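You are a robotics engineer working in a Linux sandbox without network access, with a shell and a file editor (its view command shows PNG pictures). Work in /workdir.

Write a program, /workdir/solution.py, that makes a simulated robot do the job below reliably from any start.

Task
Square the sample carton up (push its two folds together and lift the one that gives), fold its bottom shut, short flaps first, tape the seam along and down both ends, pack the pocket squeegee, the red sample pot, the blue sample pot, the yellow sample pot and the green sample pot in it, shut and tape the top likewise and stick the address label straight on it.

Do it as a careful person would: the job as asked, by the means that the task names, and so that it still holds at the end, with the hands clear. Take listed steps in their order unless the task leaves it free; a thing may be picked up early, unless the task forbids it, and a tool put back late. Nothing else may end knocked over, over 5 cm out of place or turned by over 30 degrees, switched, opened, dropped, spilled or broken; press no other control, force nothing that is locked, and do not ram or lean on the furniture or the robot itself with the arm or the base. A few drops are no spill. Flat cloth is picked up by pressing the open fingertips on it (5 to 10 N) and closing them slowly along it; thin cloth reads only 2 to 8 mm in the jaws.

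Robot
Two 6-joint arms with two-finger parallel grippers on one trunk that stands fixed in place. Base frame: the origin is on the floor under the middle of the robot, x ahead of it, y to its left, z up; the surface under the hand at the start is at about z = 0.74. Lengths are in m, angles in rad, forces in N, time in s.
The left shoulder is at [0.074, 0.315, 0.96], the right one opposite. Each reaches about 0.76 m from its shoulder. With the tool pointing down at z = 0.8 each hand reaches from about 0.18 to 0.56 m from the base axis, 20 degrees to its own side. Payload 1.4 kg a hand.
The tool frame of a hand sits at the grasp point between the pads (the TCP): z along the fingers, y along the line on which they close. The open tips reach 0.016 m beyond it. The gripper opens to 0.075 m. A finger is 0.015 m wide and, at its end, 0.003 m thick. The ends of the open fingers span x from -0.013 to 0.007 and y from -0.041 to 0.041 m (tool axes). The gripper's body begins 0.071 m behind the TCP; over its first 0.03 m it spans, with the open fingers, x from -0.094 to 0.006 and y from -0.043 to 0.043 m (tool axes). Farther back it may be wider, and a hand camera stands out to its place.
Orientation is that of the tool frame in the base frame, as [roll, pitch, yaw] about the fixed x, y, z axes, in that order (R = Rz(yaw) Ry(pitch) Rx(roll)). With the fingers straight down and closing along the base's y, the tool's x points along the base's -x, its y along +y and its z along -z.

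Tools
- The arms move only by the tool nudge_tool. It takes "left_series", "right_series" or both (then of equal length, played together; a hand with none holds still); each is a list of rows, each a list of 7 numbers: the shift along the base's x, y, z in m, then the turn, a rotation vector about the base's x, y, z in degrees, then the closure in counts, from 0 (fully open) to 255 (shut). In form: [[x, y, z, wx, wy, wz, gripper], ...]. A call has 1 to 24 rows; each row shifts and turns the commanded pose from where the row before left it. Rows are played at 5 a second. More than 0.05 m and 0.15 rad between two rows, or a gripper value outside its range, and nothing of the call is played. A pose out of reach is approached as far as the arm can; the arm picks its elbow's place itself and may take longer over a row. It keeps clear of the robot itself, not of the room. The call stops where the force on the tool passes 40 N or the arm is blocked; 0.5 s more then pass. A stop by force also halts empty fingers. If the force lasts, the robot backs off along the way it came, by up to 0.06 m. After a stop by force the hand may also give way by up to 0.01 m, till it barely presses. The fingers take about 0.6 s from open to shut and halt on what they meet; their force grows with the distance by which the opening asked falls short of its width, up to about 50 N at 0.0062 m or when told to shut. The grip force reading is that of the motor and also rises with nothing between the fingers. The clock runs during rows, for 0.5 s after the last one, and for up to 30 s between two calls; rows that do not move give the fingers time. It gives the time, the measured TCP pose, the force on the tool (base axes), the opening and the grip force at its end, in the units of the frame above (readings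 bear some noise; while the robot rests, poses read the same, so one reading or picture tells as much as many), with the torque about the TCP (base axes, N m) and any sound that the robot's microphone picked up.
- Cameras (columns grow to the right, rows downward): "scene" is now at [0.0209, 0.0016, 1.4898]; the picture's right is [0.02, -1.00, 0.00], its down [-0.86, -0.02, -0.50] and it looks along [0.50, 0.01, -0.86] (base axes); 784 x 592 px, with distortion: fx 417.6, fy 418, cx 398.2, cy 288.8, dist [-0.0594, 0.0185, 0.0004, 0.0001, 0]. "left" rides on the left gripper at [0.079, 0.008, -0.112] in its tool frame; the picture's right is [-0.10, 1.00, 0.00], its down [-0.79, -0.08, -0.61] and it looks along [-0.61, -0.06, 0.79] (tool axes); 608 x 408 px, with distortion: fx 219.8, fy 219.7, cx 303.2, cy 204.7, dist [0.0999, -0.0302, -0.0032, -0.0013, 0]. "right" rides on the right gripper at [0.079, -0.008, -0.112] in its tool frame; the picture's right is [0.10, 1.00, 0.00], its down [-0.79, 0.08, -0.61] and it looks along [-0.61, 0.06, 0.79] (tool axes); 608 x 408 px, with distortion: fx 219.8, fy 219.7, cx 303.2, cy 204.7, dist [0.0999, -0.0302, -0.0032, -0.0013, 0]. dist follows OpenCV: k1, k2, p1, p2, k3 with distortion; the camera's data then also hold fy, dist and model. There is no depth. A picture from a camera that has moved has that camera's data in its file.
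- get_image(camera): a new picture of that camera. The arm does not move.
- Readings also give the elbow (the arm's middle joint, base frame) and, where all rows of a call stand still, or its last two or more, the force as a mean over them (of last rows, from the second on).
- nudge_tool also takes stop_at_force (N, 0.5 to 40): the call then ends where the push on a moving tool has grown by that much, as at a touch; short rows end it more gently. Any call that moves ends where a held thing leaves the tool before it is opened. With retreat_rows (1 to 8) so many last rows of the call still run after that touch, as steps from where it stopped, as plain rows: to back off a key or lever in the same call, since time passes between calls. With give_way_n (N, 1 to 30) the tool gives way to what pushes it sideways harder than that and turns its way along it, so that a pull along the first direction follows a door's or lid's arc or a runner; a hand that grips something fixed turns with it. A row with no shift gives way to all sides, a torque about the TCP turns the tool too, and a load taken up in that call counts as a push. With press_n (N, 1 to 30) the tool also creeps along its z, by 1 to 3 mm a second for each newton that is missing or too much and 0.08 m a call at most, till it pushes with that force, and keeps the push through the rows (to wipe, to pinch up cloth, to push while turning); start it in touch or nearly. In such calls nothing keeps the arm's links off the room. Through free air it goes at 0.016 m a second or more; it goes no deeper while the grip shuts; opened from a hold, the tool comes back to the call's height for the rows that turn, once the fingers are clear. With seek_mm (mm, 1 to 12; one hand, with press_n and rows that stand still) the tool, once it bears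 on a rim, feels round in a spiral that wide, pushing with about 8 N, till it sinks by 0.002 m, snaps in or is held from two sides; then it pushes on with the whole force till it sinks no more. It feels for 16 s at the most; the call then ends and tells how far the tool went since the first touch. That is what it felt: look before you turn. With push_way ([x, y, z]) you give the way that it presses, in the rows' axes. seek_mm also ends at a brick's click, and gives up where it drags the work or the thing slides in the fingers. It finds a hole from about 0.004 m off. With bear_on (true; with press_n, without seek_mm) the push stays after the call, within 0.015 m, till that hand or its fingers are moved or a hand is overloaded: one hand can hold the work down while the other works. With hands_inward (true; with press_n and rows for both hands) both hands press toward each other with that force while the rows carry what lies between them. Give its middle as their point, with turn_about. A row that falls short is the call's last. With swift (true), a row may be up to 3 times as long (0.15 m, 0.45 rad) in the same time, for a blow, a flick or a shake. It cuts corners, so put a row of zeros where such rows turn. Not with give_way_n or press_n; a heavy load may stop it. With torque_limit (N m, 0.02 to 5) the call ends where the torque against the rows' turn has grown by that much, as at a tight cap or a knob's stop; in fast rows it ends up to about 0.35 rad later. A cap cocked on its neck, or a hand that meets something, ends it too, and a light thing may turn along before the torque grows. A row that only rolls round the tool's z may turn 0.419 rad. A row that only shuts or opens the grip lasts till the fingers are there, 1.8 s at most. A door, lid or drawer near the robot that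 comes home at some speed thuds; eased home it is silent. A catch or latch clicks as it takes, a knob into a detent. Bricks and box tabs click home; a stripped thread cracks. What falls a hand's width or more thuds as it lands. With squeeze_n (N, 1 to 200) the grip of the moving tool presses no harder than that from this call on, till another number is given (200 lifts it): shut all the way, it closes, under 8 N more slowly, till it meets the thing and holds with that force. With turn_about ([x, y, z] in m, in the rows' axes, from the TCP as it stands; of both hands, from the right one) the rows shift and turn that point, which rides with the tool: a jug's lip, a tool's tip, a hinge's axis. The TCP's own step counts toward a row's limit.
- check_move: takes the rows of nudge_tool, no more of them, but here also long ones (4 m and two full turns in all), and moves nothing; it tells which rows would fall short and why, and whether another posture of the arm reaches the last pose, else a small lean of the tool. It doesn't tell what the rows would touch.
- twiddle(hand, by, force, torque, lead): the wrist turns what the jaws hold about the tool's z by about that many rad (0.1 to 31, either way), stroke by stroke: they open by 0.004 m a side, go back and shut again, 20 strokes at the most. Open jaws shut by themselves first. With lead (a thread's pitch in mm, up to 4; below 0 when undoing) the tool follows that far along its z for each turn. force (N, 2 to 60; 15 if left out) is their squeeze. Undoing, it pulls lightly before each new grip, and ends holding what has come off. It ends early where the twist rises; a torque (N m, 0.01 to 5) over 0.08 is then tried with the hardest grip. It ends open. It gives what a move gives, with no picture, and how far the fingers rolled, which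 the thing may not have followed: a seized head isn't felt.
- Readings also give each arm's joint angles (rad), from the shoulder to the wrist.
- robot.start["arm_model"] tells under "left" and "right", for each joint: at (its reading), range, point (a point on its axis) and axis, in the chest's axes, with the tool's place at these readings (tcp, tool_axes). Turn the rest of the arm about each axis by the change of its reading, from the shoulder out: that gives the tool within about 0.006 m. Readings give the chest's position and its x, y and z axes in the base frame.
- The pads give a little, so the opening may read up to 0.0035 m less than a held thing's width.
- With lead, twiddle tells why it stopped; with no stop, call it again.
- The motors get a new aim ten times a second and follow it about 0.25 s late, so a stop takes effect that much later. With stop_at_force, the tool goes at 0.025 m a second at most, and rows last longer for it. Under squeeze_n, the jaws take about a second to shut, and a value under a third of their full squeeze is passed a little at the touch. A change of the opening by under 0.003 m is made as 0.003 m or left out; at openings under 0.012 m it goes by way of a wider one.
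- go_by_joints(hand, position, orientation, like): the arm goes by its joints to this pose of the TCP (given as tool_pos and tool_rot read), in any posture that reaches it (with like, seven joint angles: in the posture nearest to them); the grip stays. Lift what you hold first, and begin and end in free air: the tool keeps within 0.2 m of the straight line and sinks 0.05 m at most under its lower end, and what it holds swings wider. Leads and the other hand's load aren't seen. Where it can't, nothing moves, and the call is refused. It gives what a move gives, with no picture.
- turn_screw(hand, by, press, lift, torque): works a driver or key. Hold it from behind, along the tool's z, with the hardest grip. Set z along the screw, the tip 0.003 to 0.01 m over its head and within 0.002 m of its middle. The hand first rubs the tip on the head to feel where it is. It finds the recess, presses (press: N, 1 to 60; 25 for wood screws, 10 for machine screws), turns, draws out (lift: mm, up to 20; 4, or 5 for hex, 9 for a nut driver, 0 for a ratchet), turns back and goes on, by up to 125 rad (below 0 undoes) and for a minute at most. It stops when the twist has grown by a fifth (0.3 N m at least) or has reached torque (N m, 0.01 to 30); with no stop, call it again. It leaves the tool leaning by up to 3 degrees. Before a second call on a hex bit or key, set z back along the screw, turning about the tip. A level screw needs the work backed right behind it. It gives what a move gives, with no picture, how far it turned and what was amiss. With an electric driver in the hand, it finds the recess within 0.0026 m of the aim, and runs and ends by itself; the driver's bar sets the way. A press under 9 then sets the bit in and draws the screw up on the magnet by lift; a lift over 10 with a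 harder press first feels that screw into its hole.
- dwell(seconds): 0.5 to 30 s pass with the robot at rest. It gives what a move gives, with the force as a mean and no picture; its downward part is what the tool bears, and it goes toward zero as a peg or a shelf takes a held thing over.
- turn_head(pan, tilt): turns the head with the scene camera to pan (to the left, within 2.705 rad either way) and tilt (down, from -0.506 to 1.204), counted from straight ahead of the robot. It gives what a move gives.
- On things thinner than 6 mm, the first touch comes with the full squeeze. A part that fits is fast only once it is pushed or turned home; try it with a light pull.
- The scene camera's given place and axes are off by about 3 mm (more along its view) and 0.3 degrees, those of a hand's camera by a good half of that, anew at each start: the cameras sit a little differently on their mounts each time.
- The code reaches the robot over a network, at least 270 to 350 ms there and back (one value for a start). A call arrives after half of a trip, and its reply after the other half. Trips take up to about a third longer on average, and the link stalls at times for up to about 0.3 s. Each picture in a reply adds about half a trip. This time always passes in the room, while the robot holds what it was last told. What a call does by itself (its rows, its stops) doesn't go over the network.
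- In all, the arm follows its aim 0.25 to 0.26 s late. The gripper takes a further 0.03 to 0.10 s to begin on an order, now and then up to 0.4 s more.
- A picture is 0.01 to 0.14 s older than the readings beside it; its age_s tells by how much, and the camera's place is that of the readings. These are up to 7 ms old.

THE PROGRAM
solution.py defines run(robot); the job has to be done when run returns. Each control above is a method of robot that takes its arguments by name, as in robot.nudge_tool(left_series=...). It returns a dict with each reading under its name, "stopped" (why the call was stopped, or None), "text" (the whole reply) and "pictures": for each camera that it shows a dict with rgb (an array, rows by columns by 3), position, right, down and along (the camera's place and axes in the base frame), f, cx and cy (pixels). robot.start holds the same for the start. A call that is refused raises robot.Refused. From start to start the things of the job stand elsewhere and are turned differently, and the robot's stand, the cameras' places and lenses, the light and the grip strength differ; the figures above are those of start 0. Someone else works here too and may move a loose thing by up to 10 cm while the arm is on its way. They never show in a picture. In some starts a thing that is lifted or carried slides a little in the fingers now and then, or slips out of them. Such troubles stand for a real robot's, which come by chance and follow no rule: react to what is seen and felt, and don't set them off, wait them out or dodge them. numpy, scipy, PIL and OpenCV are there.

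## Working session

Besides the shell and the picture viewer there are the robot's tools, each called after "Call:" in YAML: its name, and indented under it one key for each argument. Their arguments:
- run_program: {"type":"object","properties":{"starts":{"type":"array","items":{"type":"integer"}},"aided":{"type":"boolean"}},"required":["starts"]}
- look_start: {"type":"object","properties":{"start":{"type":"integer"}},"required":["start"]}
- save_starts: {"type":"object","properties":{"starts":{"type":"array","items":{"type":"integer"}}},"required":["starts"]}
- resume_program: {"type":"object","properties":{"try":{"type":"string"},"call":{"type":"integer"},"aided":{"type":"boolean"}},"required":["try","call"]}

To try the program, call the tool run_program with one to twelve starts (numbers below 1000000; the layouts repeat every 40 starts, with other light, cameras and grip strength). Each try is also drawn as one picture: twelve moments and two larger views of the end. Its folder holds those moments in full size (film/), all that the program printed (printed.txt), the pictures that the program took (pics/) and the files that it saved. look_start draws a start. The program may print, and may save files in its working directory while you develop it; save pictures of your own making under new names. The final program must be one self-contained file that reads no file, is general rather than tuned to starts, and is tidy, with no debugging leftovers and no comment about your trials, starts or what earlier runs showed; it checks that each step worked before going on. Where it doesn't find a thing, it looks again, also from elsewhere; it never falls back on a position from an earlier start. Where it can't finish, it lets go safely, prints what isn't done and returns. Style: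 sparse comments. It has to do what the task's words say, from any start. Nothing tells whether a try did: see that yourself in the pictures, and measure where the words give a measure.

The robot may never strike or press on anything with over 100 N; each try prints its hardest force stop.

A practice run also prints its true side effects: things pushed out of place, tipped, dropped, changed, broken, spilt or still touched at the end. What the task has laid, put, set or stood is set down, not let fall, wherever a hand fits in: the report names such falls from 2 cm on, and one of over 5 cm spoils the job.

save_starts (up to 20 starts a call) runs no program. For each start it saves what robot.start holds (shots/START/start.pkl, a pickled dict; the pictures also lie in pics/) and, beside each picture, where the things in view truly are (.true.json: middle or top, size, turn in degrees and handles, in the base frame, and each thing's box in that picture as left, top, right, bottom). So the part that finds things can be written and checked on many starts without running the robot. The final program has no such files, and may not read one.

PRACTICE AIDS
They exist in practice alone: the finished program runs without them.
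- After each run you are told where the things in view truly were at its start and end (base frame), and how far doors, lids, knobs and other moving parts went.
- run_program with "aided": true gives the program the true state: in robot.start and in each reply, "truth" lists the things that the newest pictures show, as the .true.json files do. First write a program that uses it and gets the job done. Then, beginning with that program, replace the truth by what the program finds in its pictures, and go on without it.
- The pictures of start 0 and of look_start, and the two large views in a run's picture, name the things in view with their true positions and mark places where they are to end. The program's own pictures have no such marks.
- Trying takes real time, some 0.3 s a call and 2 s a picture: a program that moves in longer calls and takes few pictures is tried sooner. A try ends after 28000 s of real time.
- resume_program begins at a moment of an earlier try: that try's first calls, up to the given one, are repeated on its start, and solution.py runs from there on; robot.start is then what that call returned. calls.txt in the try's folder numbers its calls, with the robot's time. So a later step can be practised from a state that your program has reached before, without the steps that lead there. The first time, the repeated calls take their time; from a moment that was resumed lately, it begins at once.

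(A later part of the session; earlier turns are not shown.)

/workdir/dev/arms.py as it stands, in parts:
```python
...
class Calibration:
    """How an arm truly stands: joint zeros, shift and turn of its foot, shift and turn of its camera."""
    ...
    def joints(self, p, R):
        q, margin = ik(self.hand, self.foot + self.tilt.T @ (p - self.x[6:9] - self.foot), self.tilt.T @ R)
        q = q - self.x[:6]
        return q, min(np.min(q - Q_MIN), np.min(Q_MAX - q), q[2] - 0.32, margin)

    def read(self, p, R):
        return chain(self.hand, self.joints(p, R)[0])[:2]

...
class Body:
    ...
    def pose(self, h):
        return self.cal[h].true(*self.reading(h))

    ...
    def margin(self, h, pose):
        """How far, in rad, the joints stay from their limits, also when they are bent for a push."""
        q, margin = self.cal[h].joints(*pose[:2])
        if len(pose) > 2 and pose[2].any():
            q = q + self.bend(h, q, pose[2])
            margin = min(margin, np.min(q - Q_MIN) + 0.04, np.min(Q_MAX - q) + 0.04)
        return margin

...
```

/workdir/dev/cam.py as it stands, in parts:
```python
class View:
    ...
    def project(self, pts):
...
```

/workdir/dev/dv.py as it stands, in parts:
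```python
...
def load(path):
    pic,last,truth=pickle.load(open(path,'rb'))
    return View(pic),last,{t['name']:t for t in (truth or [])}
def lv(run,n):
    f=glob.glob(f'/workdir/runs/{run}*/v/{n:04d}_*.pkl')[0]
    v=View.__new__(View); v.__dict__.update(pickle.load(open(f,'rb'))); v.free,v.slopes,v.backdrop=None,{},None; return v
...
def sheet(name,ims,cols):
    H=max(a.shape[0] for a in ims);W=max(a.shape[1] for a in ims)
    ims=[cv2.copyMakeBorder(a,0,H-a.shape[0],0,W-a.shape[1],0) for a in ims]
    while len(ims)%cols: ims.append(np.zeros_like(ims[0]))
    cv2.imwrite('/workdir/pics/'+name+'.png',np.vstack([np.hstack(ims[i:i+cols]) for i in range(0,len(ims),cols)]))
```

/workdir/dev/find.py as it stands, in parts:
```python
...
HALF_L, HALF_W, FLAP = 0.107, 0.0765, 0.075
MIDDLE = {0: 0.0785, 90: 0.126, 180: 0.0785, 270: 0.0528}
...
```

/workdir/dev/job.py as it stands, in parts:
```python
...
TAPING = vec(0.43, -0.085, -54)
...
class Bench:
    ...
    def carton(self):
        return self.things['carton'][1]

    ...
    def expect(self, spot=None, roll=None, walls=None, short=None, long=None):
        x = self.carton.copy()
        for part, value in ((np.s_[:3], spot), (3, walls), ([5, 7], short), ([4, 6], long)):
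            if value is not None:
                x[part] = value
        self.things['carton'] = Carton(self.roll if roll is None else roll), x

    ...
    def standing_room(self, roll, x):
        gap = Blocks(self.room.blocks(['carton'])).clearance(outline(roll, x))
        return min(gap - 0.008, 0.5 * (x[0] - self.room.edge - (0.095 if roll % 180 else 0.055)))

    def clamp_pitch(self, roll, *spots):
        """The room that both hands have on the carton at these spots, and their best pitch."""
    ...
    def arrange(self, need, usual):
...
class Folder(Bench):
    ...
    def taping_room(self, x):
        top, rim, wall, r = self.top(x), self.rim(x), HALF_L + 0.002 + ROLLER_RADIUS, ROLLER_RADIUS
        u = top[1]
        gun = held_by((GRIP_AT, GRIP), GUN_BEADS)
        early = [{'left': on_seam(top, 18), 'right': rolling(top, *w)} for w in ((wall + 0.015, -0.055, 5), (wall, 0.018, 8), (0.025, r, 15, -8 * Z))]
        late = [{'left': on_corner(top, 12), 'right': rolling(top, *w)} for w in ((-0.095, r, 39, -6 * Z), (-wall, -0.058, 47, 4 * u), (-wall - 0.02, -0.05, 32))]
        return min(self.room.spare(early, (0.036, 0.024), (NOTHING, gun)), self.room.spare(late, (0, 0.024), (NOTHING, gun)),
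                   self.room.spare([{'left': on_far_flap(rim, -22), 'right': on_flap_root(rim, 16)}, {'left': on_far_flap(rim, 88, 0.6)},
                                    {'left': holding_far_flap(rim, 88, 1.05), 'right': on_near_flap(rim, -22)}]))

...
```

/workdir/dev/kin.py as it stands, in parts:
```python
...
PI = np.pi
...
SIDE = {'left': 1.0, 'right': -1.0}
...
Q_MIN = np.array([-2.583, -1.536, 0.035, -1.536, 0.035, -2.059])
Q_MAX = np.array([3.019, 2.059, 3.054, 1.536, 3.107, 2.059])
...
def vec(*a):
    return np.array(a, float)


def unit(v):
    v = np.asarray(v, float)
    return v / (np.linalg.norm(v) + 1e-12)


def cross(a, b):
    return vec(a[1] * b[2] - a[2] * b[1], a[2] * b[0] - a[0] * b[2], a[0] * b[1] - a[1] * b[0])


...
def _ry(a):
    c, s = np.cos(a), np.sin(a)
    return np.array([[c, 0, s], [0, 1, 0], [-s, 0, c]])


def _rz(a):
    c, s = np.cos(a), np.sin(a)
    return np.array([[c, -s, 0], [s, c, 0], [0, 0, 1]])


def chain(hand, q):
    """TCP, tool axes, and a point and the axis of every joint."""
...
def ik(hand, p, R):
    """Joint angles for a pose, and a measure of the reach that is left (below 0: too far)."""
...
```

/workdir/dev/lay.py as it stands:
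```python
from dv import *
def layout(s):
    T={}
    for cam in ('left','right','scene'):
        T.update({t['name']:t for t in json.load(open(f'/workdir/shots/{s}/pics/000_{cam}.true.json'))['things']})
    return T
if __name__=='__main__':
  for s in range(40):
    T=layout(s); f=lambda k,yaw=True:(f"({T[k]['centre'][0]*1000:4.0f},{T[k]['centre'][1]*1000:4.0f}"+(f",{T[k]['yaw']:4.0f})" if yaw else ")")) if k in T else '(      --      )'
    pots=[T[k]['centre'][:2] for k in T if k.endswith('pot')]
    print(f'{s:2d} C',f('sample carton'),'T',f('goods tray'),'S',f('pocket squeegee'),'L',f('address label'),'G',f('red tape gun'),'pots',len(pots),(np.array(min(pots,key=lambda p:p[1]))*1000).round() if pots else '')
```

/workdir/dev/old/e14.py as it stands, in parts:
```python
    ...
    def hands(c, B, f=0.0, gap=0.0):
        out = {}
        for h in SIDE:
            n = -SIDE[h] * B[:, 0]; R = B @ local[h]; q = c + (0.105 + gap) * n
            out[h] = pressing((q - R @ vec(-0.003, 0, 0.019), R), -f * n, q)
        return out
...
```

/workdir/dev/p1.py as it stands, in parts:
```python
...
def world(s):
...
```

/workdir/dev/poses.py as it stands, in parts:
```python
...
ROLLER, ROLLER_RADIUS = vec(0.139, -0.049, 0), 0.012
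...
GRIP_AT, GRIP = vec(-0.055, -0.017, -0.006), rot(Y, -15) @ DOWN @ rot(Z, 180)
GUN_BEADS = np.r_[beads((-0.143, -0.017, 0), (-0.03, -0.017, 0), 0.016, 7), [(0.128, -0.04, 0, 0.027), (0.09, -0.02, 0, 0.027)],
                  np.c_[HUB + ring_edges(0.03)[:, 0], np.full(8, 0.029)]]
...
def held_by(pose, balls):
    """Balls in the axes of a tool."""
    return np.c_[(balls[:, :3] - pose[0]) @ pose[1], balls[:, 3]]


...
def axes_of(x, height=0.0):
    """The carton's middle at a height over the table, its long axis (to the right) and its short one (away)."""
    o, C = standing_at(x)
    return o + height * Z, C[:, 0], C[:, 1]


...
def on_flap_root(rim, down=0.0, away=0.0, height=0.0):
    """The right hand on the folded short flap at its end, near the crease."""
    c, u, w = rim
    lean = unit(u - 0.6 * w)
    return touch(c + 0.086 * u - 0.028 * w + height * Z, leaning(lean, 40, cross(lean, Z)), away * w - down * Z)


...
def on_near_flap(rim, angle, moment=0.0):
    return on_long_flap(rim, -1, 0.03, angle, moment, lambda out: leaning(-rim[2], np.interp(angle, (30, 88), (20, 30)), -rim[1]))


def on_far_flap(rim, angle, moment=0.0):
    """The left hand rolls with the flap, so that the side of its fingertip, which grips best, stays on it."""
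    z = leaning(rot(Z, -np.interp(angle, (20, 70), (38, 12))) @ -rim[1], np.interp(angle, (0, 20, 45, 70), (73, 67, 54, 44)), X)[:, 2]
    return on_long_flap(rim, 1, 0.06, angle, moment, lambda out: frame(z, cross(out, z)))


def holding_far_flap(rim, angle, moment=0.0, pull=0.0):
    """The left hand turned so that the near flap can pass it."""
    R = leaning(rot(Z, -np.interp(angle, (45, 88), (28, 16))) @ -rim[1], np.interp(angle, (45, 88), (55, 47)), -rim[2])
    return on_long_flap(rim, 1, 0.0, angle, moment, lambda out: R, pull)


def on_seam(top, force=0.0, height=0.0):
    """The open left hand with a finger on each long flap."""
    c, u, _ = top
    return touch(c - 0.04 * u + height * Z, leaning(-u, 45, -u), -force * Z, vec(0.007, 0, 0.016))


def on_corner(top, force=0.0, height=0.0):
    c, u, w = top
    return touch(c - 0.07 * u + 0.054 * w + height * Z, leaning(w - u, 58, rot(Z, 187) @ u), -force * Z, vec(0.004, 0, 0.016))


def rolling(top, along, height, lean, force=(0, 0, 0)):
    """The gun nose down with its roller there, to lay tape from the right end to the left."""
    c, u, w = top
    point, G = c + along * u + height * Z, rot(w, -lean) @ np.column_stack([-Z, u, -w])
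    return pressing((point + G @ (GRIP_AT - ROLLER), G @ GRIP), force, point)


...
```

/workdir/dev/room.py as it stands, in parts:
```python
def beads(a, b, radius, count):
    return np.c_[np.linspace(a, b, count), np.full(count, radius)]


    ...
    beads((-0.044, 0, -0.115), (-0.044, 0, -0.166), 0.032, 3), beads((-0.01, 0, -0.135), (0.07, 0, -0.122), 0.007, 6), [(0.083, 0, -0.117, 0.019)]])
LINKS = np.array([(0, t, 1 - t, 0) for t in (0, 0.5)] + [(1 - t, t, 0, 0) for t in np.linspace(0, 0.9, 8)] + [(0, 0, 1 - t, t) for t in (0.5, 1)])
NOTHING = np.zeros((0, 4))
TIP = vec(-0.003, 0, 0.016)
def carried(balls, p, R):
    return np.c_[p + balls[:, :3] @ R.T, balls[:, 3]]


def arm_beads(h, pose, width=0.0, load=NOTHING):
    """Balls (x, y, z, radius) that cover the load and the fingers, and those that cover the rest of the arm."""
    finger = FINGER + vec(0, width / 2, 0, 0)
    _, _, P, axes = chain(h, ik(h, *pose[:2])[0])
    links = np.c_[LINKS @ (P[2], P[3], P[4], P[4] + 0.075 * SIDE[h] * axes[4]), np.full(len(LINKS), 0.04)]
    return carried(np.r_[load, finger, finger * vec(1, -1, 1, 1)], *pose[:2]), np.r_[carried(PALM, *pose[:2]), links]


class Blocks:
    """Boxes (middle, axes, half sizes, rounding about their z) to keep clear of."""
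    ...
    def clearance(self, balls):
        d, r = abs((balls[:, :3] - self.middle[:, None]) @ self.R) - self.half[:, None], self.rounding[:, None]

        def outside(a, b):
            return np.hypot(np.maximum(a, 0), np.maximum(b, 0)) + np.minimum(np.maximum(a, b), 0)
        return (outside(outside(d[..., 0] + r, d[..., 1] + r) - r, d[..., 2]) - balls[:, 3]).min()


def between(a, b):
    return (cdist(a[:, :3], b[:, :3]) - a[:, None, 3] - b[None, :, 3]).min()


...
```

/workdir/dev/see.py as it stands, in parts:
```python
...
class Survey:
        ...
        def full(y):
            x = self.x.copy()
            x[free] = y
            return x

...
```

View /workdir/runs/058_start16/film.png

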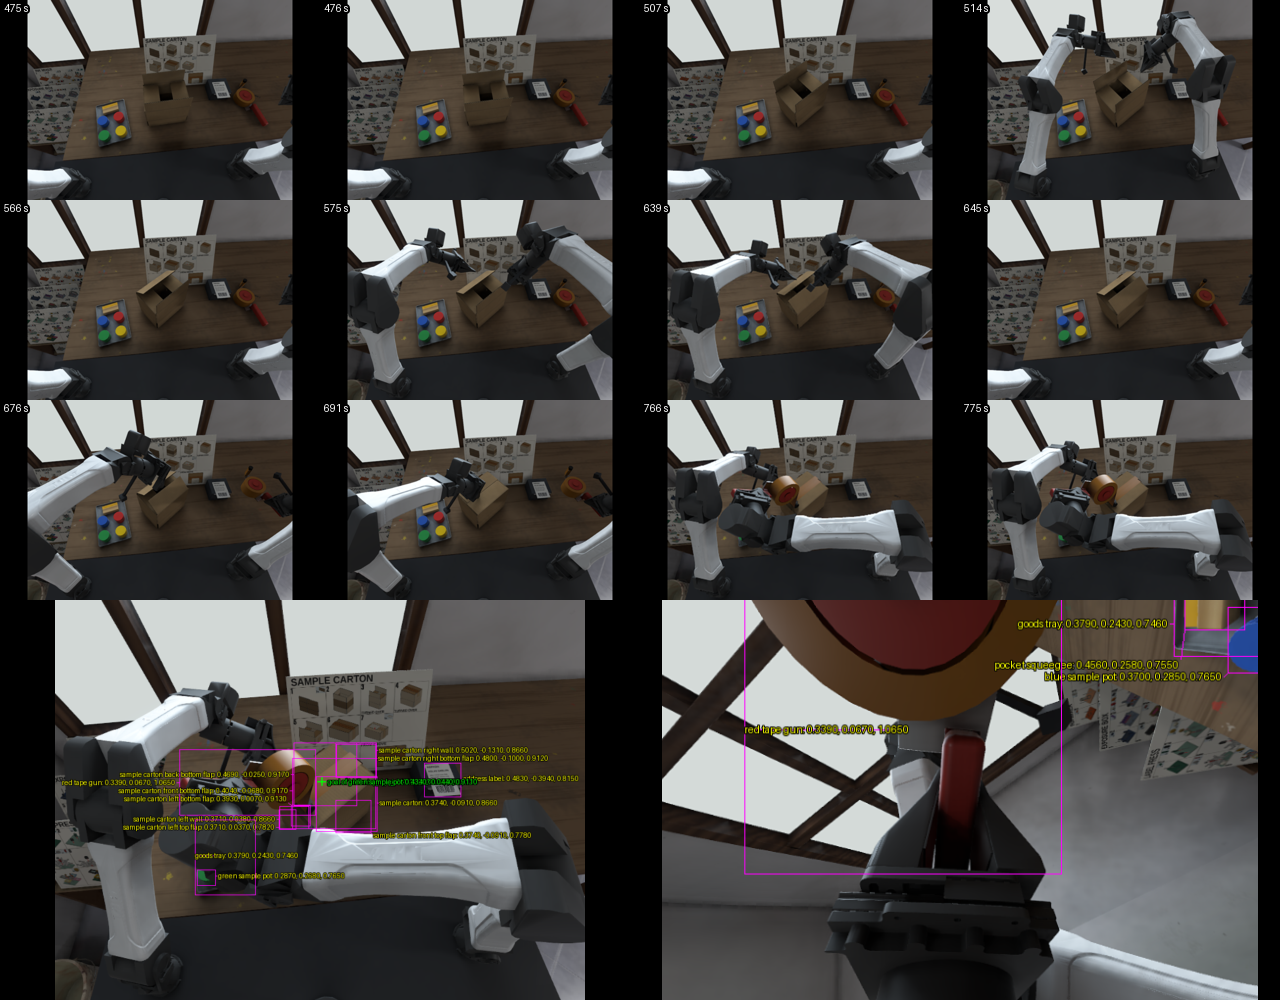

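```bash
cd /workdir/dev; grep -n "#33[0-9]\|#34" ../runs/058_start16/log.txt | cut -c1-400; cat > k4.py <<'E'
from dv import *
d,cal,n,truth,more,things,room=pickle.load(open('/workdir/runs/058_start16/state_5.pkl','rb'))
cal={h:Calibration(h,x) for h,x in cal.items()}
x=vec(.433,-.046,-52.5,90,90,90,90,90); top=axes_of(x,MIDDLE[90]+.053)
wall,r=HALF_L+.002+ROLLER_RADIUS,ROLLER_RADIUS
gun=held_by((GRIP_AT,GRIP),GUN_BEADS)
L=on_corner(top,12)
print('left',L[0],ik('left',*L[:2])[0]); P=chain('left',ik('left',*L[:2])[0])[2]; print(P)
A=np.concatenate(arm_beads('left',L))
for w in ((-.08,r,35),(-.095,r,39),(-.098,r+.002,41),(-.105,r+.008,42),(-wall-.008,r+.002,45),(-wall-.006,-.012,47),(-wall,-.058,47),(-wall-.02,-.05,30),(-wall-.02,0,22),(-wall-.015,.06,15)):
    p=rolling(top,*w); B=np.concatenate(arm_beads('right',p,.024,gun))
    D=cdist(A[:,:3],B[:,:3])-A[:,None,3]-B[None,:,3]; i,j=np.unravel_index(D.argmin(),D.shape)
    print(np.round(w,3),p[0],f'{D.min()*1000:.0f}',i,len(A),A[i],j,len(B),B[j], 'gun',D[:,:len(gun)].min().round(3))
E
python3 k4.py; cat ../runs/058_start16/printed.txt | tail -20; ls ../runs/058_start16
```

```text
14:  #334 nudge_tool ['the left forearm leant on something, up to 10 N']
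15:  #335 nudge_tool ['right hand out of reach, approached as far as the arm can: row 1 (row 1: the arm would meet the other arm; short by 0.02 m and 0.07 rad)', 'the left forearm leant on something, up to 9 N']
16:  #336 nudge_tool ['right hand out of reach, approached as far as the arm can: row 1 (row 1: the arm would meet the other arm; short by 0.015 m and 0.052 rad)', 'the left forearm leant on something, up to 8 N']
17:  #337 nudge_tool ['right hand out of reach, approached as far as the arm can: row 1 (row 1: the arm would meet the other arm; short by 0.012 m and 0.035 rad)', 'the left forearm leant on something, up to 8 N']
18:  #338 nudge_tool ['right hand out of reach, approached as far as the arm can: row 1 (row 1: the arm would meet the other arm; short by 0.01 m and 0.035 rad)', 'the left forearm leant on something, up to 8 N']
19:  #339 nudge_tool ['right hand out of reach, approached as far as the arm can: row 1 (row 1: the arm would meet the other arm; short by 0.014 m and 0.07 rad)', 'the left forearm leant on something, up to 8 N']
20:  #340 nudge_tool ['right hand out of reach, approached as far as the arm can: row 1 (row 1: the arm would meet the other arm; short by 0.036 m and 0.07 rad)', 'the left forearm leant on something, up to 9 N']
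21:  #341 nudge_tool ['the left forearm leant on something, up to 7 N']
22:  #342 nudge_tool ['left hand out of reach, approached as far as the arm can: row 2 (row 2: the arm would meet the other arm; short by 0.01 m and 0.0 rad)', 'the left forearm leant on something, up to 6 N']
23:  #343 nudge_tool ['right hand out of reach, approached as far as the arm can: row 1 (row 1: the arm would meet the other arm; short by 0.05 m and 0.14 rad)', 'the left forearm leant on something, up to 4 N']
24:  #345 nudge_tool ['right hand out of reach, approached as far as the arm can: row 1 (row 1: the arm would meet the other arm; short by 0.022 m and 0.052 rad)']
25:  #347 nudge_tool ['right hand out of reach, approached as far as the arm can: row 1 (row 1: the arm would meet the other arm; short by 0.036 m and 0.105 rad)']
left [0.4386 0.0546 0.9288] [ 0.268   0.7041  1.3379  0.8843  0.5733 -0.1379]
[[0.06   0.3    0.96  ]
 [0.0793 0.2947 0.96  ]
 [0.2441 0.2495 1.1612]
 [0.4809 0.1844 1.1035]
 [0.4961 0.1802 1.0312]
 [0.4961 0.1802 1.0312]]
[-0.08   0.012 35.   ] [0.3373 0.0886 1.1083] 30 36 106 [0.4314 0.0434 0.9206 0.0016] 7 123 [0.3849 0.0166 0.9452 0.027 ] gun 0.03
[-0.095  0.012 39.   ] [0.3207 0.1102 1.1019] 33 98 106 [0.305  0.2327 1.1464 0.04  ] 0 123 [0.2823 0.1504 1.1703 0.016 ] gun 0.033
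[-0.098  0.014 41.   ] [0.3153 0.1172 1.1004] 26 98 106 [0.305  0.2327 1.1464 0.04  ] 0 123 [0.2754 0.1594 1.1668 0.016 ] gun 0.026
[-0.105  0.02  42.   ] [0.3093 0.1251 1.1046] 19 97 106 [0.2745 0.2411 1.1538 0.04  ] 0 123 [0.2687 0.1681 1.17   0.016 ] gun 0.019
[-0.129  0.014 45.   ] [0.2895 0.1509 1.0928] -4 97 106 [0.2745 0.2411 1.1538 0.04  ] 0 123 [0.2469 0.1966 1.155  0.016 ] gun -0.004
[-0.127 -0.012 47.   ] [0.2874 0.1537 1.0627] 3 97 106 [0.2745 0.2411 1.1538 0.04  ] 0 123 [0.2434 0.2011 1.1227 0.016 ] gun 0.003
[-0.121 -0.058 47.   ] [0.291  0.1489 1.0167] 37 97 106 [0.2745 0.2411 1.1538 0.04  ] 0 123 [0.2471 0.1963 1.0767 0.016 ] gun 0.037
[-0.141 -0.05  30.   ] [0.3097 0.1245 1.053 ] 27 98 106 [0.305  0.2327 1.1464 0.04  ] 0 123 [0.2782 0.1557 1.1292 0.016 ] gun 0.027
[-0.141  0.    22.   ] [0.3257 0.1036 1.1109] 55 44 106 [0.4342 0.0599 0.9327 0.0027] 7 123 [0.3497 0.0625 0.9326 0.027 ] gun 0.055
[-0.136  0.06  15.   ] [0.3432 0.0809 1.1747] 61 60 106 [0.4422 0.0887 0.9632 0.0104] 7 123 [0.3538 0.0573 0.992  0.027 ] gun 0.061
calls.txt
film
film.png
log.txt
pics
printed.txt
solution.py
state_4.pkl
state_5.pkl
trace.txt
v
```

```bash
cd /workdir/dev; ls ../runs/058_start16/v ../runs/058_start16/film; cat > k5.py <<'E'
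from dv import *
ims=[]
for n in map(int,sys.argv[2:]):
    v=lv(sys.argv[1],n); im=cv2.resize((255*(v.rgb/255.)**.6).astype(np.uint8)[...,::-1],None,fx=1.25,fy=1.25)
    for h,(p,R,w) in v.hands.items():
        for b in arm_beads(h,(p,R),w)[1]:
            px=v.project(b[:3])*1.25; d=np.linalg.norm(b[:3]-v.p); q=v.project(b[:3]+b[3]*unit(cross(b[:3]-v.p,Z)))*1.25
            if abs(px).max()<3000: cv2.circle(im,tuple(int(a) for a in px),int(np.linalg.norm(q-px)),(0,255,255),1)
    ims.append(im)
sheet('b',ims,2)
E
grep -n "look" ../runs/058_start16/log.txt | cut -c1-100
```

```text
../runs/058_start16/film:
00_475s.png
01_476s.png
02_507s.png
03_514s.png
04_566s.png
05_575s.png
06_639s.png
07_645s.png
08_676s.png
09_691s.png
10_766s.png
11_775s.png

../runs/058_start16/v:
0201_scene.pkl
0210_scene.pkl
0212_scene.pkl
0232_scene.pkl
0239_scene.pkl
0242_scene.pkl
0266_scene.pkl
0271_scene.pkl
0275_right.pkl
0283_scene.pkl
0286_scene.pkl
0297_scene.pkl
4:  #232 look [441 -43 866] 34.9 bb=88 bw=93 lb=91 lw=87 rb=123
7:  #266 look [436 -46 866] 35.5 bb=90 bw=92 Fb=90 lb=91 lw=88
```

```bash
cd /workdir/dev; python3 k5.py 058 266 297
```

```text
(no output)
```

View /workdir/pics/b.png

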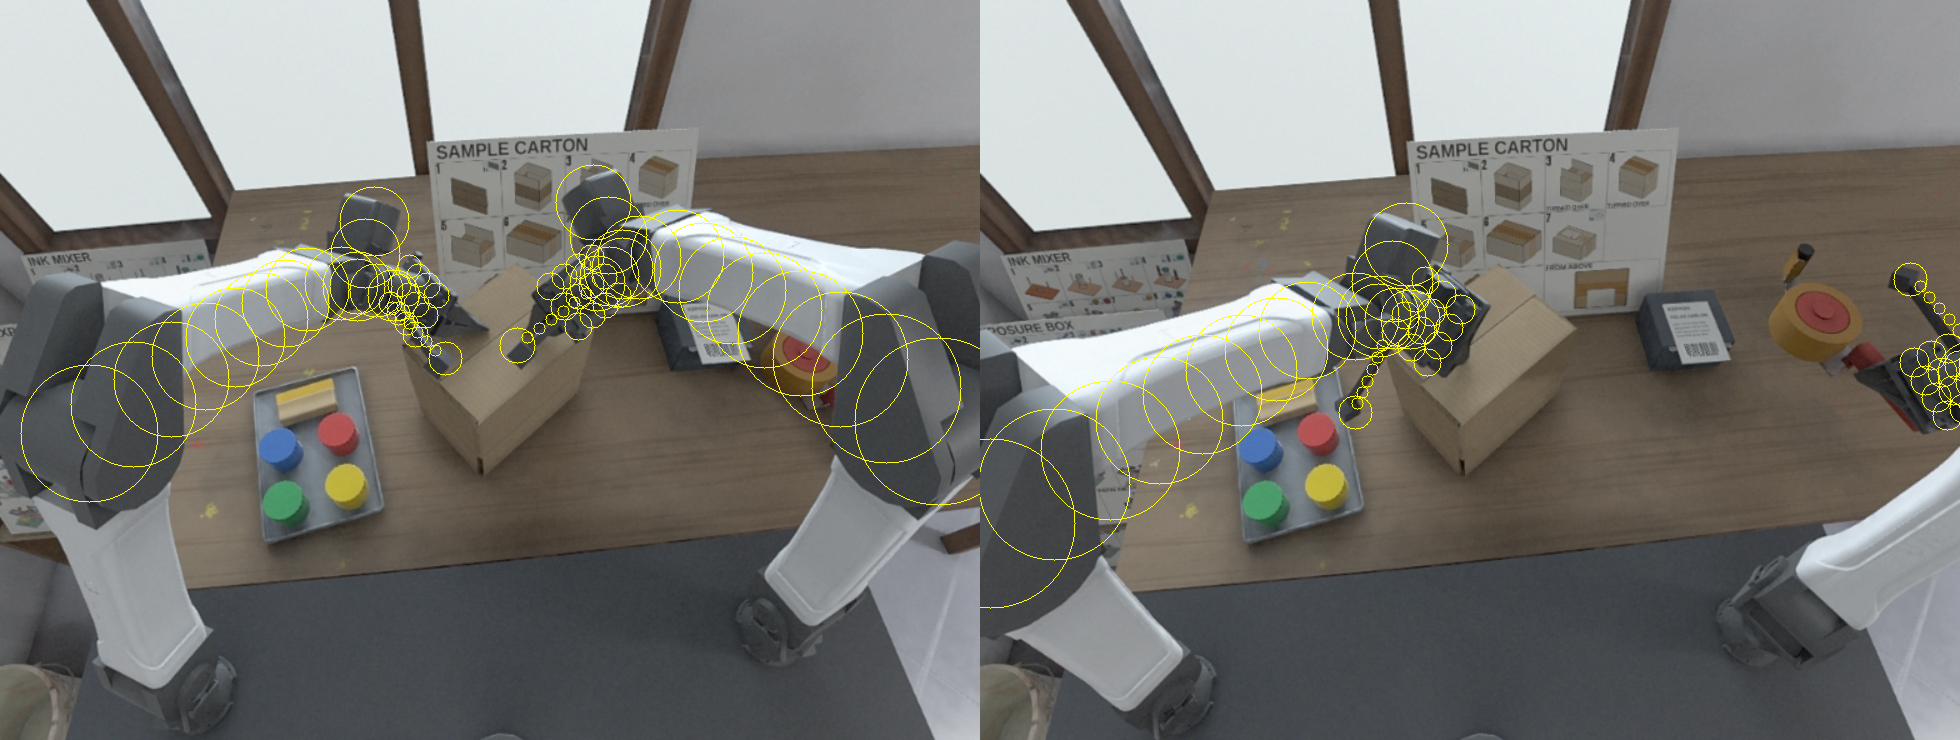

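```bash
cd /workdir/dev; python3 - <<'E'
import re
s=open('room.py').read()
s=s.replace("""LINKS = np.array([(0, t, 1 - t, 0) for t in (0, 0.5)] + [(1 - t, t, 0, 0) for t in np.linspace(0, 0.9, 8)] + [(0, 0, 1 - t, t) for t in (0.5, 1)])
""","""FOREARM = np.r_[beads((0, 0, 0), (0.215, 0, 0.053), 0.04, 7), beads((0.05, 0, 0.06), (0.245, 0, 0.06), 0.04, 6), [(0.005, 0, 0.005, 0.055), (0.045, 0, 0.05, 0.05)]]
""")
s=s.replace("""    _, _, P, axes = chain(h, ik(h, *pose[:2])[0])
    links = np.c_[LINKS @ (P[2], P[3], P[4], P[4] + 0.075 * SIDE[h] * axes[4]), np.full(len(LINKS), 0.04)]
""","""    q = ik(h, *pose[:2])[0]
    _, _, P, axes = chain(h, q)
    wrist = P[4] + np.outer((0, 0.5, 0, 0), P[3] - P[4]) + np.outer((0, 0, 0.037, 0.075), SIDE[h] * axes[4])
    links = np.r_[np.c_[np.r_[wrist, P[1] + np.outer((0.55, 0.75), P[2] - P[1])], np.full(6, 0.04)],
                  carried(FOREARM, P[2], _rz(-SIDE[h] * q[0]) @ _ry(q[1] + q[2] - PI / 2))]
""")
open('room.py','w').write(s)
s=open('k4.py').read()
s=s.replace("'gun',D[:,:len(gun)].min().round(3))","'gun',D[:,:len(gun)].min().round(3),'arm',D[:,len(gun):].min().round(3),B[len(gun)+D[:,len(gun):].min(0).argmin()],A[D[:,len(gun):].min(1).argmin()])")
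open('k4.py','w').write(s)
E
python3 k4.py; python3 k5.py 058 266 297
```

```text
left [0.4386 0.0546 0.9288] [ 0.268   0.7041  1.3379  0.8843  0.5733 -0.1379]
[[0.06   0.3    0.96  ]
 [0.0793 0.2947 0.96  ]
 [0.2441 0.2495 1.1612]
 [0.4809 0.1844 1.1035]
 [0.4961 0.1802 1.0312]
 [0.4961 0.1802 1.0312]]
[-0.08   0.012 35.   ] [0.3373 0.0886 1.1083] 30 36 115 [0.4314 0.0434 0.9206 0.0016] 7 132 [0.3849 0.0166 0.9452 0.027 ] gun 0.03 arm 0.064 [0.2392 0.1135 1.173  0.016 ] [0.2506 0.2477 1.1634 0.055 ]
[-0.095  0.012 39.   ] [0.3207 0.1102 1.1019] 21 114 115 [0.3046 0.2328 1.1853 0.05  ] 0 132 [0.2823 0.1504 1.1703 0.016 ] gun 0.021 arm 0.042 [0.2201 0.1385 1.1609 0.016 ] [0.2506 0.2477 1.1634 0.055 ]
[-0.098  0.014 41.   ] [0.3153 0.1172 1.1004] 15 114 115 [0.3046 0.2328 1.1853 0.05  ] 0 132 [0.2754 0.1594 1.1668 0.016 ] gun 0.015 arm 0.036 [0.2134 0.1472 1.1564 0.016 ] [0.2506 0.2477 1.1634 0.055 ]
[-0.105  0.02  42.   ] [0.3093 0.1251 1.1046] 10 114 115 [0.3046 0.2328 1.1853 0.05  ] 0 132 [0.2687 0.1681 1.17   0.016 ] gun 0.01 arm 0.031 [0.2068 0.1558 1.1591 0.016 ] [0.2506 0.2477 1.1634 0.055 ]
[-0.129  0.014 45.   ] [0.2895 0.1509 1.0928] -19 113 115 [0.2506 0.2477 1.1634 0.055 ] 0 132 [0.2469 0.1966 1.155  0.016 ] gun -0.019 arm 0.019 [0.2274 0.1785 1.1208 0.0104] [0.2506 0.2477 1.1634 0.055 ]
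[-0.127 -0.012 47.   ] [0.2874 0.1537 1.0627] -9 113 115 [0.2506 0.2477 1.1634 0.055 ] 0 132 [0.2434 0.2011 1.1227 0.016 ] gun -0.009 arm 0.02 [0.1822 0.1879 1.1095 0.016 ] [0.2029 0.2608 1.1109 0.04  ]
[-0.121 -0.058 47.   ] [0.291  0.1489 1.0167] 29 99 115 [0.2029 0.2608 1.1109 0.04  ] 0 132 [0.2471 0.1963 1.0767 0.016 ] gun 0.029 arm 0.032 [0.1858 0.1831 1.0635 0.016 ] [0.1699 0.2698 1.0707 0.04  ]
[-0.141 -0.05  30.   ] [0.3097 0.1245 1.053 ] 28 102 115 [0.3134 0.2304 1.1444 0.04  ] 0 132 [0.2782 0.1557 1.1292 0.016 ] gun 0.028 arm 0.045 [0.2153 0.1447 1.1244 0.016 ] [0.2506 0.2477 1.1634 0.055 ]
[-0.141  0.    22.   ] [0.3257 0.1036 1.1109] 41 114 115 [0.3046 0.2328 1.1853 0.05  ] 0 132 [0.3009 0.1261 1.1925 0.016 ] gun 0.041 arm 0.057 [0.3299 0.1266 1.1136 0.0016] [0.3481 0.2209 1.136  0.04  ]
[-0.136  0.06  15.   ] [0.3432 0.0809 1.1747] 61 60 115 [0.4422 0.0887 0.9632 0.0104] 7 132 [0.3538 0.0573 0.992  0.027 ] gun 0.061 arm 0.074 [0.3476 0.1035 1.1793 0.0016] [0.3803 0.212  1.1566 0.04  ]
```

View /workdir/runs/058_start16/film/10_766s.png

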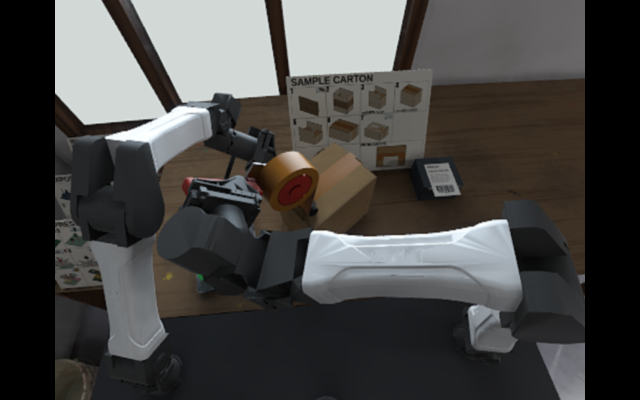

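```bash
cd /workdir/dev; python3 - <<'E'
s=open('room.py').read()
s=s.replace("""FOREARM = np.r_[beads((0, 0, 0), (0.215, 0, 0.053), 0.04, 7), beads((0.05, 0, 0.06), (0.245, 0, 0.06), 0.04, 6), [(0.005, 0, 0.005, 0.055), (0.045, 0, 0.05, 0.05)]]
""","""FOREARM = np.c_[np.linspace((0, 0, 0.01), (0.225, 0, 0.06), 8), (0.062, 0.064, 0.064, 0.062, 0.058, 0.052, 0.046, 0.04)]
""")
open('room.py','w').write(s)
s=open('job.py').read()
s=s.replace("""for w in ((-0.095, r, 39, -6 * Z), (-wall, -0.058, 47, 4 * u), (-wall - 0.02, -0.05, 32))]""","""for w in ((-0.095, r, 34, -6 * Z), (-wall - 0.006, -0.012, 47), (-wall, -0.058, 47, 4 * u), (-wall - 0.02, -0.05, 32))]""")
open('job.py','w').write(s)
E
python3 k4.py | cut -c1-75; cat p1.py
```

```text
left [0.4386 0.0546 0.9288] [ 0.268   0.7041  1.3379  0.8843  0.5733 -0.137
[[0.06   0.3    0.96  ]
 [0.0793 0.2947 0.96  ]
 [0.2441 0.2495 1.1612]
 [0.4809 0.1844 1.1035]
 [0.4961 0.1802 1.0312]
 [0.4961 0.1802 1.0312]]
[-0.08   0.012 35.   ] [0.3373 0.0886 1.1083] 30 102 108 [0.31   0.2314 1.1
[-0.095  0.012 39.   ] [0.3207 0.1102 1.1019] 7 102 108 [0.31   0.2314 1.15
[-0.098  0.014 41.   ] [0.3153 0.1172 1.1004] 1 101 108 [0.2792 0.2398 1.16
[-0.105  0.02  42.   ] [0.3093 0.1251 1.1046] -7 101 108 [0.2792 0.2398 1.1
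[-0.129  0.014 45.   ] [0.2895 0.1509 1.0928] -26 101 108 [0.2792 0.2398 1.
[-0.127 -0.012 47.   ] [0.2874 0.1537 1.0627] -14 101 108 [0.2792 0.2398 1.
[-0.121 -0.058 47.   ] [0.291  0.1489 1.0167] 21 101 108 [0.2792 0.2398 1.1
[-0.141 -0.05  30.   ] [0.3097 0.1245 1.053 ] 6 102 108 [0.31   0.2314 1.15
[-0.141  0.    22.   ] [0.3257 0.1036 1.1109] 33 102 108 [0.31   0.2314 1.1
[-0.136  0.06  15.   ] [0.3432 0.0809 1.1747] 61 103 108 [0.3407 0.2229 1.1
from dv import *
from lay import layout
F4=pickle.load(open('f4.pkl','rb'))
class FakeRobot:
    Refused=Exception
    start={f'{h}_{k}':v for h in SIDE for k,v in (('tool_pos',PARK[h][0]),('tool_rot',Rotation.from_matrix(PARK[h][1]).as_euler('xyz')),('gripper_width',0.))}
def world(s):
    T=layout(s); j=Job(FakeRobot()); X_=lambda k:vec(*T[k]['centre'][:2],T[k]['yaw'])
    po,e,fl=F4[s]; q=X_('pocket squeegee'); L=X_('address label')
    j.things['squeegee']=SQUEEGEE,q; j.things['feeder']=FEEDER,L
    j.things['tray']=RIM,vec(*q[:2]+.078*rot(Z,q[2]-3)[:2,1],q[2]-3)
    for c in POTS:
        if c+' sample pot' in T: j.things[c]=POT,X_(c+' sample pot')
    j.things['gun']=GUN,X_('red tape gun') if 'red tape gun' in T else vec(L[0]-.1,L[1]-.165,5); j.gun_home=j.things['gun'][1]
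    c=X_('sample carton') if 'sample carton' in T else fl[0]*(1,1,57.3)
    j.things['carton']=Carton(0),flat_carton(c/(1,1,57.3)); j.room.edge=e
    if po is None or po[1,1]-po[0,1]<.39: x=e+.41 if e>.22 else min(L[0]+.1,.6); po=np.array([[x,c[1]-.29],[x,c[1]+.13]])
    j.room.add_poster(po); j.foot=po.mean(0)
    return j
if __name__=='__main__':
  for s in map(int,sys.argv[1:]) if sys.argv[1:] else range(40):
    j=world(s); out=f'{s:2d} e{j.room.edge*1000:.0f} p{j.foot[0]*1000:.0f}'; t0=time.time()
    j.carry=j.slide=lambda spot:j.expect(spot)
    def stage(tag,need,usual):
        global out
        j.arrange(need,usual); x=j.carton
        out+=f' |{tag} {x[0]*1000:.0f},{x[1]*1000:.0f},{x[2]:.0f}:{min(need(x),j.standing_room(j.roll,x),j.clamp_pitch(j.roll,x)[0] if x[3]>45 else 1)*1000:.0f}'
    stage('sq',j.squaring_room,(.38,-.12,-95))
    j.expect((.41,-.06,-90),90,90); stage('tp',j.taping_room,(.43,-.085,-54))
    j.expect((.41,-.06,-90),270,90); stage('pk',j.packing_room,(.36,-.04,-62)); stage('tp',j.taping_room,(.43,-.085,-54))
    j.expect(short=90,long=90); j.grip_for_label=j.label_grip(j.things['feeder'][1]); stage('lb',j.labelling_room,(.41,-.06,-90))
    print(out,f'{j.grip_for_label[0]*1000:.0f}',j.grip_for_label[1:],f'{time.time()-t0:.0f}s',flush=True)
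```

```bash
cd /workdir/dev; export OMP_NUM_THREADS=1 OPENBLAS_NUM_THREADS=1; (timeout 500 python3 p1.py 16 0 1 2 3 4 5 6 7 8 9 10 > /tmp/a.txt &  timeout 500 python3 p1.py 11 12 13 14 15 17 18 19 20 21 33 > /tmp/b.txt; wait); cat /tmp/a.txt /tmp/b.txt
```

```text
16 e214 p583 |sq 393,-124,-101:15 |tp 437,-121,-53:11 |pk 383,-1,-73:16 |tp 414,-105,-58:3 |lb 410,-60,-90:32 8 (28, 9) 4s
 0 e212 p584 |sq 355,-122,-96:12 |tp 437,-121,-53:11 |pk 383,-1,-73:16 |tp 413,-124,-59:4 |lb 410,-60,-90:40 8 (28, 9) 4s
 1 e218 p578 |sq 358,-54,-96:16 |tp 437,-121,-53:11 |pk 405,-20,-62:16 |tp 408,-100,-57:-3 |lb 410,-60,-90:40 8 (28, 9) 4s
 2 e214 p568 |sq 346,-45,-96:5 |tp 437,-121,-53:11 |pk 383,-1,-73:16 |tp 420,-106,-52:0 |lb 410,-60,-90:23 7 (44, 9) 4s
 3 e286 p696 |sq 440,-121,-96:16 |tp 437,-121,-53:11 |pk 405,-20,-62:12 |tp 430,-85,-54:13 |lb 410,-60,-90:14 8 (28, 9) 2s
 4 e216 p600 |sq 347,-205,-95:13 |tp 437,-121,-53:11 |pk 363,-66,-76:12 |tp 430,-85,-54:11 |lb 410,-60,-90:21 8 (28, 9) 3s
 5 e282 p692 |sq 380,-120,-95:21 |tp 437,-121,-53:11 |pk 405,-20,-62:14 |tp 430,-85,-54:13 |lb 410,-60,-90:16 8 (28, 9) 2s
 6 e286 p696 |sq 425,-134,-107:14 |tp 437,-121,-53:11 |pk 405,-31,-74:12 |tp 430,-85,-54:13 |lb 410,-60,-90:14 8 (28, 9) 3s
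 7 e238 p648 |sq 380,-120,-95:20 |tp 437,-121,-53:11 |pk 405,-20,-62:16 |tp 430,-85,-54:12 |lb 410,-60,-90:38 8 (28, 9) 2s
 8 e314 p724 |sq 397,-205,-99:13 |tp 437,-121,-53:11 |pk 413,-25,-74:2 |tp 433,-115,-54:12 |lb 455,-90,-90:21 8 (28, 9) 3s
 9 e282 p692 |sq 380,-120,-95:21 |tp 437,-121,-53:11 |pk 405,-20,-62:14 |tp 430,-85,-54:13 |lb 410,-60,-90:16 8 (28, 9) 2s
10 e274 p684 |sq 380,-120,-95:25 |tp 437,-121,-53:11 |pk 405,-20,-62:16 |tp 430,-85,-54:13 |lb 410,-60,-90:20 8 (28, 9) 2s
11 e232 p642 |sq 380,-100,-100:15 |tp 437,-121,-53:11 |pk 405,-20,-62:16 |tp 430,-65,-54:11 |lb 410,-60,-90:40 8 (28, 9) 3s
12 e214 p593 |sq 393,-124,-101:17 |tp 437,-121,-53:11 |pk 383,-1,-73:16 |tp 426,-67,-54:9 |lb 410,-60,-90:40 8 (28, 9) 4s
13 e212 p530 |sq 336,-177,-97:3 |tp 412,-96,-57:-7 |pk 363,-46,-76:12 |tp 398,-18,-48:-43 |lb 410,-60,-90:16 7 (44, 9) 4s
14 e282 p732 |sq 380,-200,-95:20 |tp 437,-121,-53:11 |pk 400,-38,-64:12 |tp 430,-85,-54:13 |lb 410,-90,-90:16 8 (28, 9) 3s
15 e214 p598 |sq 330,-188,-96:5 |tp 437,-121,-53:11 |pk 358,-76,-85:5 |tp 431,-96,-56:12 |lb 455,-90,-90:19 8 (28, 9) 4s
17 e278 p688 |sq 380,-120,-95:20 |tp 437,-121,-53:11 |pk 405,-20,-62:16 |tp 430,-85,-54:13 |lb 410,-60,-90:18 8 (28, 9) 2s
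18 e284 p719 |sq 380,-120,-95:20 |tp 437,-121,-53:11 |pk 405,-20,-62:13 |tp 430,-85,-54:13 |lb 410,-60,-90:15 8 (28, 9) 2s
19 e214 p584 |sq 393,-124,-101:13 |tp 437,-121,-53:11 |pk 363,-46,-76:12 |tp 413,-142,-59:4 |lb 410,-60,-90:31 8 (28, 9) 4s
20 e286 p696 |sq 380,-120,-95:19 |tp 437,-121,-53:11 |pk 405,-20,-62:12 |tp 430,-85,-54:13 |lb 410,-60,-90:14 8 (28, 9) 2s
21 e236 p688 |sq 335,-200,-95:16 |tp 437,-121,-53:11 |pk 363,-54,-76:13 |tp 430,-85,-54:13 |lb 410,-90,-90:26 8 (28, 9) 3s
33 e216 p551 |sq 370,-47,-81:-34 |tp 393,-97,-57:0 |pk 383,-1,-73:21 |tp 417,-77,-51:-6 |lb 410,-40,-90:13 7 (44, 9) 4s
```

```bash
cd /workdir/dev; export OMP_NUM_THREADS=1 OPENBLAS_NUM_THREADS=1; cat > p2.py <<'E'
from p1 import *
def parts(j,x):
    top,rim,wall,r=j.top(x),j.rim(x),HALF_L+.002+ROLLER_RADIUS,ROLLER_RADIUS; u=top[1]; gun=held_by((GRIP_AT,GRIP),GUN_BEADS)
    S=[(f'e{k}',{'left':on_seam(top,18),'right':rolling(top,*w)},(.036,.024),gun) for k,w in enumerate(((wall+.015,-.055,5),(wall,.018,8),(.025,r,15,-8*Z)))]
    S+=[(f'l{k}',{'left':on_corner(top,12),'right':rolling(top,*w)},(0,.024),gun) for k,w in enumerate(((-.095,r,34,-6*Z),(-wall-.006,-.012,47),(-wall,-.058,47,4*u),(-wall-.02,-.05,32)))]
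    S+=[(f'f{k}',s,(0,0),NOTHING) for k,s in enumerate([{'left':on_far_flap(rim,-22),'right':on_flap_root(rim,16)},{'left':on_far_flap(rim,88,.6)},{'left':holding_far_flap(rim,88,1.05),'right':on_near_flap(rim,-22)}])]
    out=[]
    G={'slab':j.room.fixed[:2],'poster':j.room.fixed[2:],**{n:j.room.known[n][1] for n in j.things if n!='carton'}}
    for tag,st,W,g in S:
        A={}
        for h,p in st.items():
            A[h]=np.concatenate(arm_beads(h,p,W[h=='right'],g if h=='right' else NOTHING))
            q=j.body.cal[h].joints(*p[:2])[0]
            out.append((.1*j.body.margin(h,p),f'{tag}{h[0]}.j{np.argmin(np.minimum(q-Q_MIN,Q_MAX-q))+1}'))
            out+=[(Blocks(b).clearance(A[h]),f'{tag}{h[0]}.{n}') for n,b in G.items()]
        if len(A)==2: out.append((between(*A.values())+.004,tag+'.arms'))
    out+=[(j.standing_room(j.roll,x),'stand'),(j.clamp_pitch(j.roll,x)[0],'clamp')]
    return ' '.join(f'{n}:{v*1000:.0f}' for v,n in sorted(out)[:7])
for s in map(int,sys.argv[1:]):
    j=world(s); j.carry=j.slide=lambda spot:j.expect(spot)
    for roll in (90,270):
        j.expect((.41,-.06,-90),roll,90); j.arrange(j.taping_room,TAPING); print(s,roll,np.round(j.carton[:3],3),parts(j,j.carton))
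E
python3 p2.py 16 1 2 13 33 19
```

```text
16 90 [  0.437  -0.121 -52.545] f0r.j4:11 clamp:11 l1.arms:12 f0l.j3:14 stand:19 e2.arms:22 f0r.poster:27
16 270 [  0.414  -0.105 -58.234] f0l.poster:3 clamp:3 l2r.slab:4 l1r.slab:15 l1.arms:20 f1l.j6:24 e2.arms:25
1 90 [  0.437  -0.121 -52.545] f0r.j4:11 l1.arms:12 clamp:12 f0l.j3:14 stand:16 e2.arms:22 f0l.poster:28
1 270 [  0.408  -0.1   -56.946] f0l.poster:-3 e0r.feeder:-3 l2r.slab:-3 clamp:8 l1r.slab:10 l0l.poster:20 l1l.poster:20
2 90 [  0.437  -0.121 -52.545] f0r.j4:11 clamp:11 l1.arms:12 f0l.j3:14 stand:14 f0l.poster:18 e2.arms:22
2 270 [  0.42   -0.106 -52.428] clamp:0 f0l.poster:1 l2r.slab:1 l1r.slab:19 stand:21 e2.arms:22 l3r.slab:24
13 90 [  0.412  -0.096 -56.521] clamp:-7 stand:-6 l1.arms:-6 f0l.poster:1 l1r.slab:12 l3.arms:14 l2r.slab:15
13 270 [  0.398  -0.018 -48.137] clamp:-43 l1r.slab:-22 l2r.slab:-21 f0r.poster:-16 stand:-10 e0r.poster:1 l3r.slab:8
33 90 [  0.393  -0.097 -56.661] l1r.slab:0 stand:0 l1.arms:2 l2r.slab:3 clamp:3 l3.arms:19 e2.arms:23
33 270 [  0.417  -0.077 -51.49 ] clamp:-6 e0r.feeder:-6 stand:-5 f0l.poster:-5 l2r.slab:-3 l1r.slab:7 f0r.poster:12
19 90 [  0.437  -0.121 -52.545] f0r.j4:11 clamp:11 l1.arms:12 f0l.j3:14 stand:20 e2.arms:22 f0r.poster:28
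19 270 [  0.413  -0.142 -59.175] clamp:4 l2r.slab:5 f0l.poster:7 f0l.j3:8 l1.arms:17 e2.arms:24 l3r.slab:26
```

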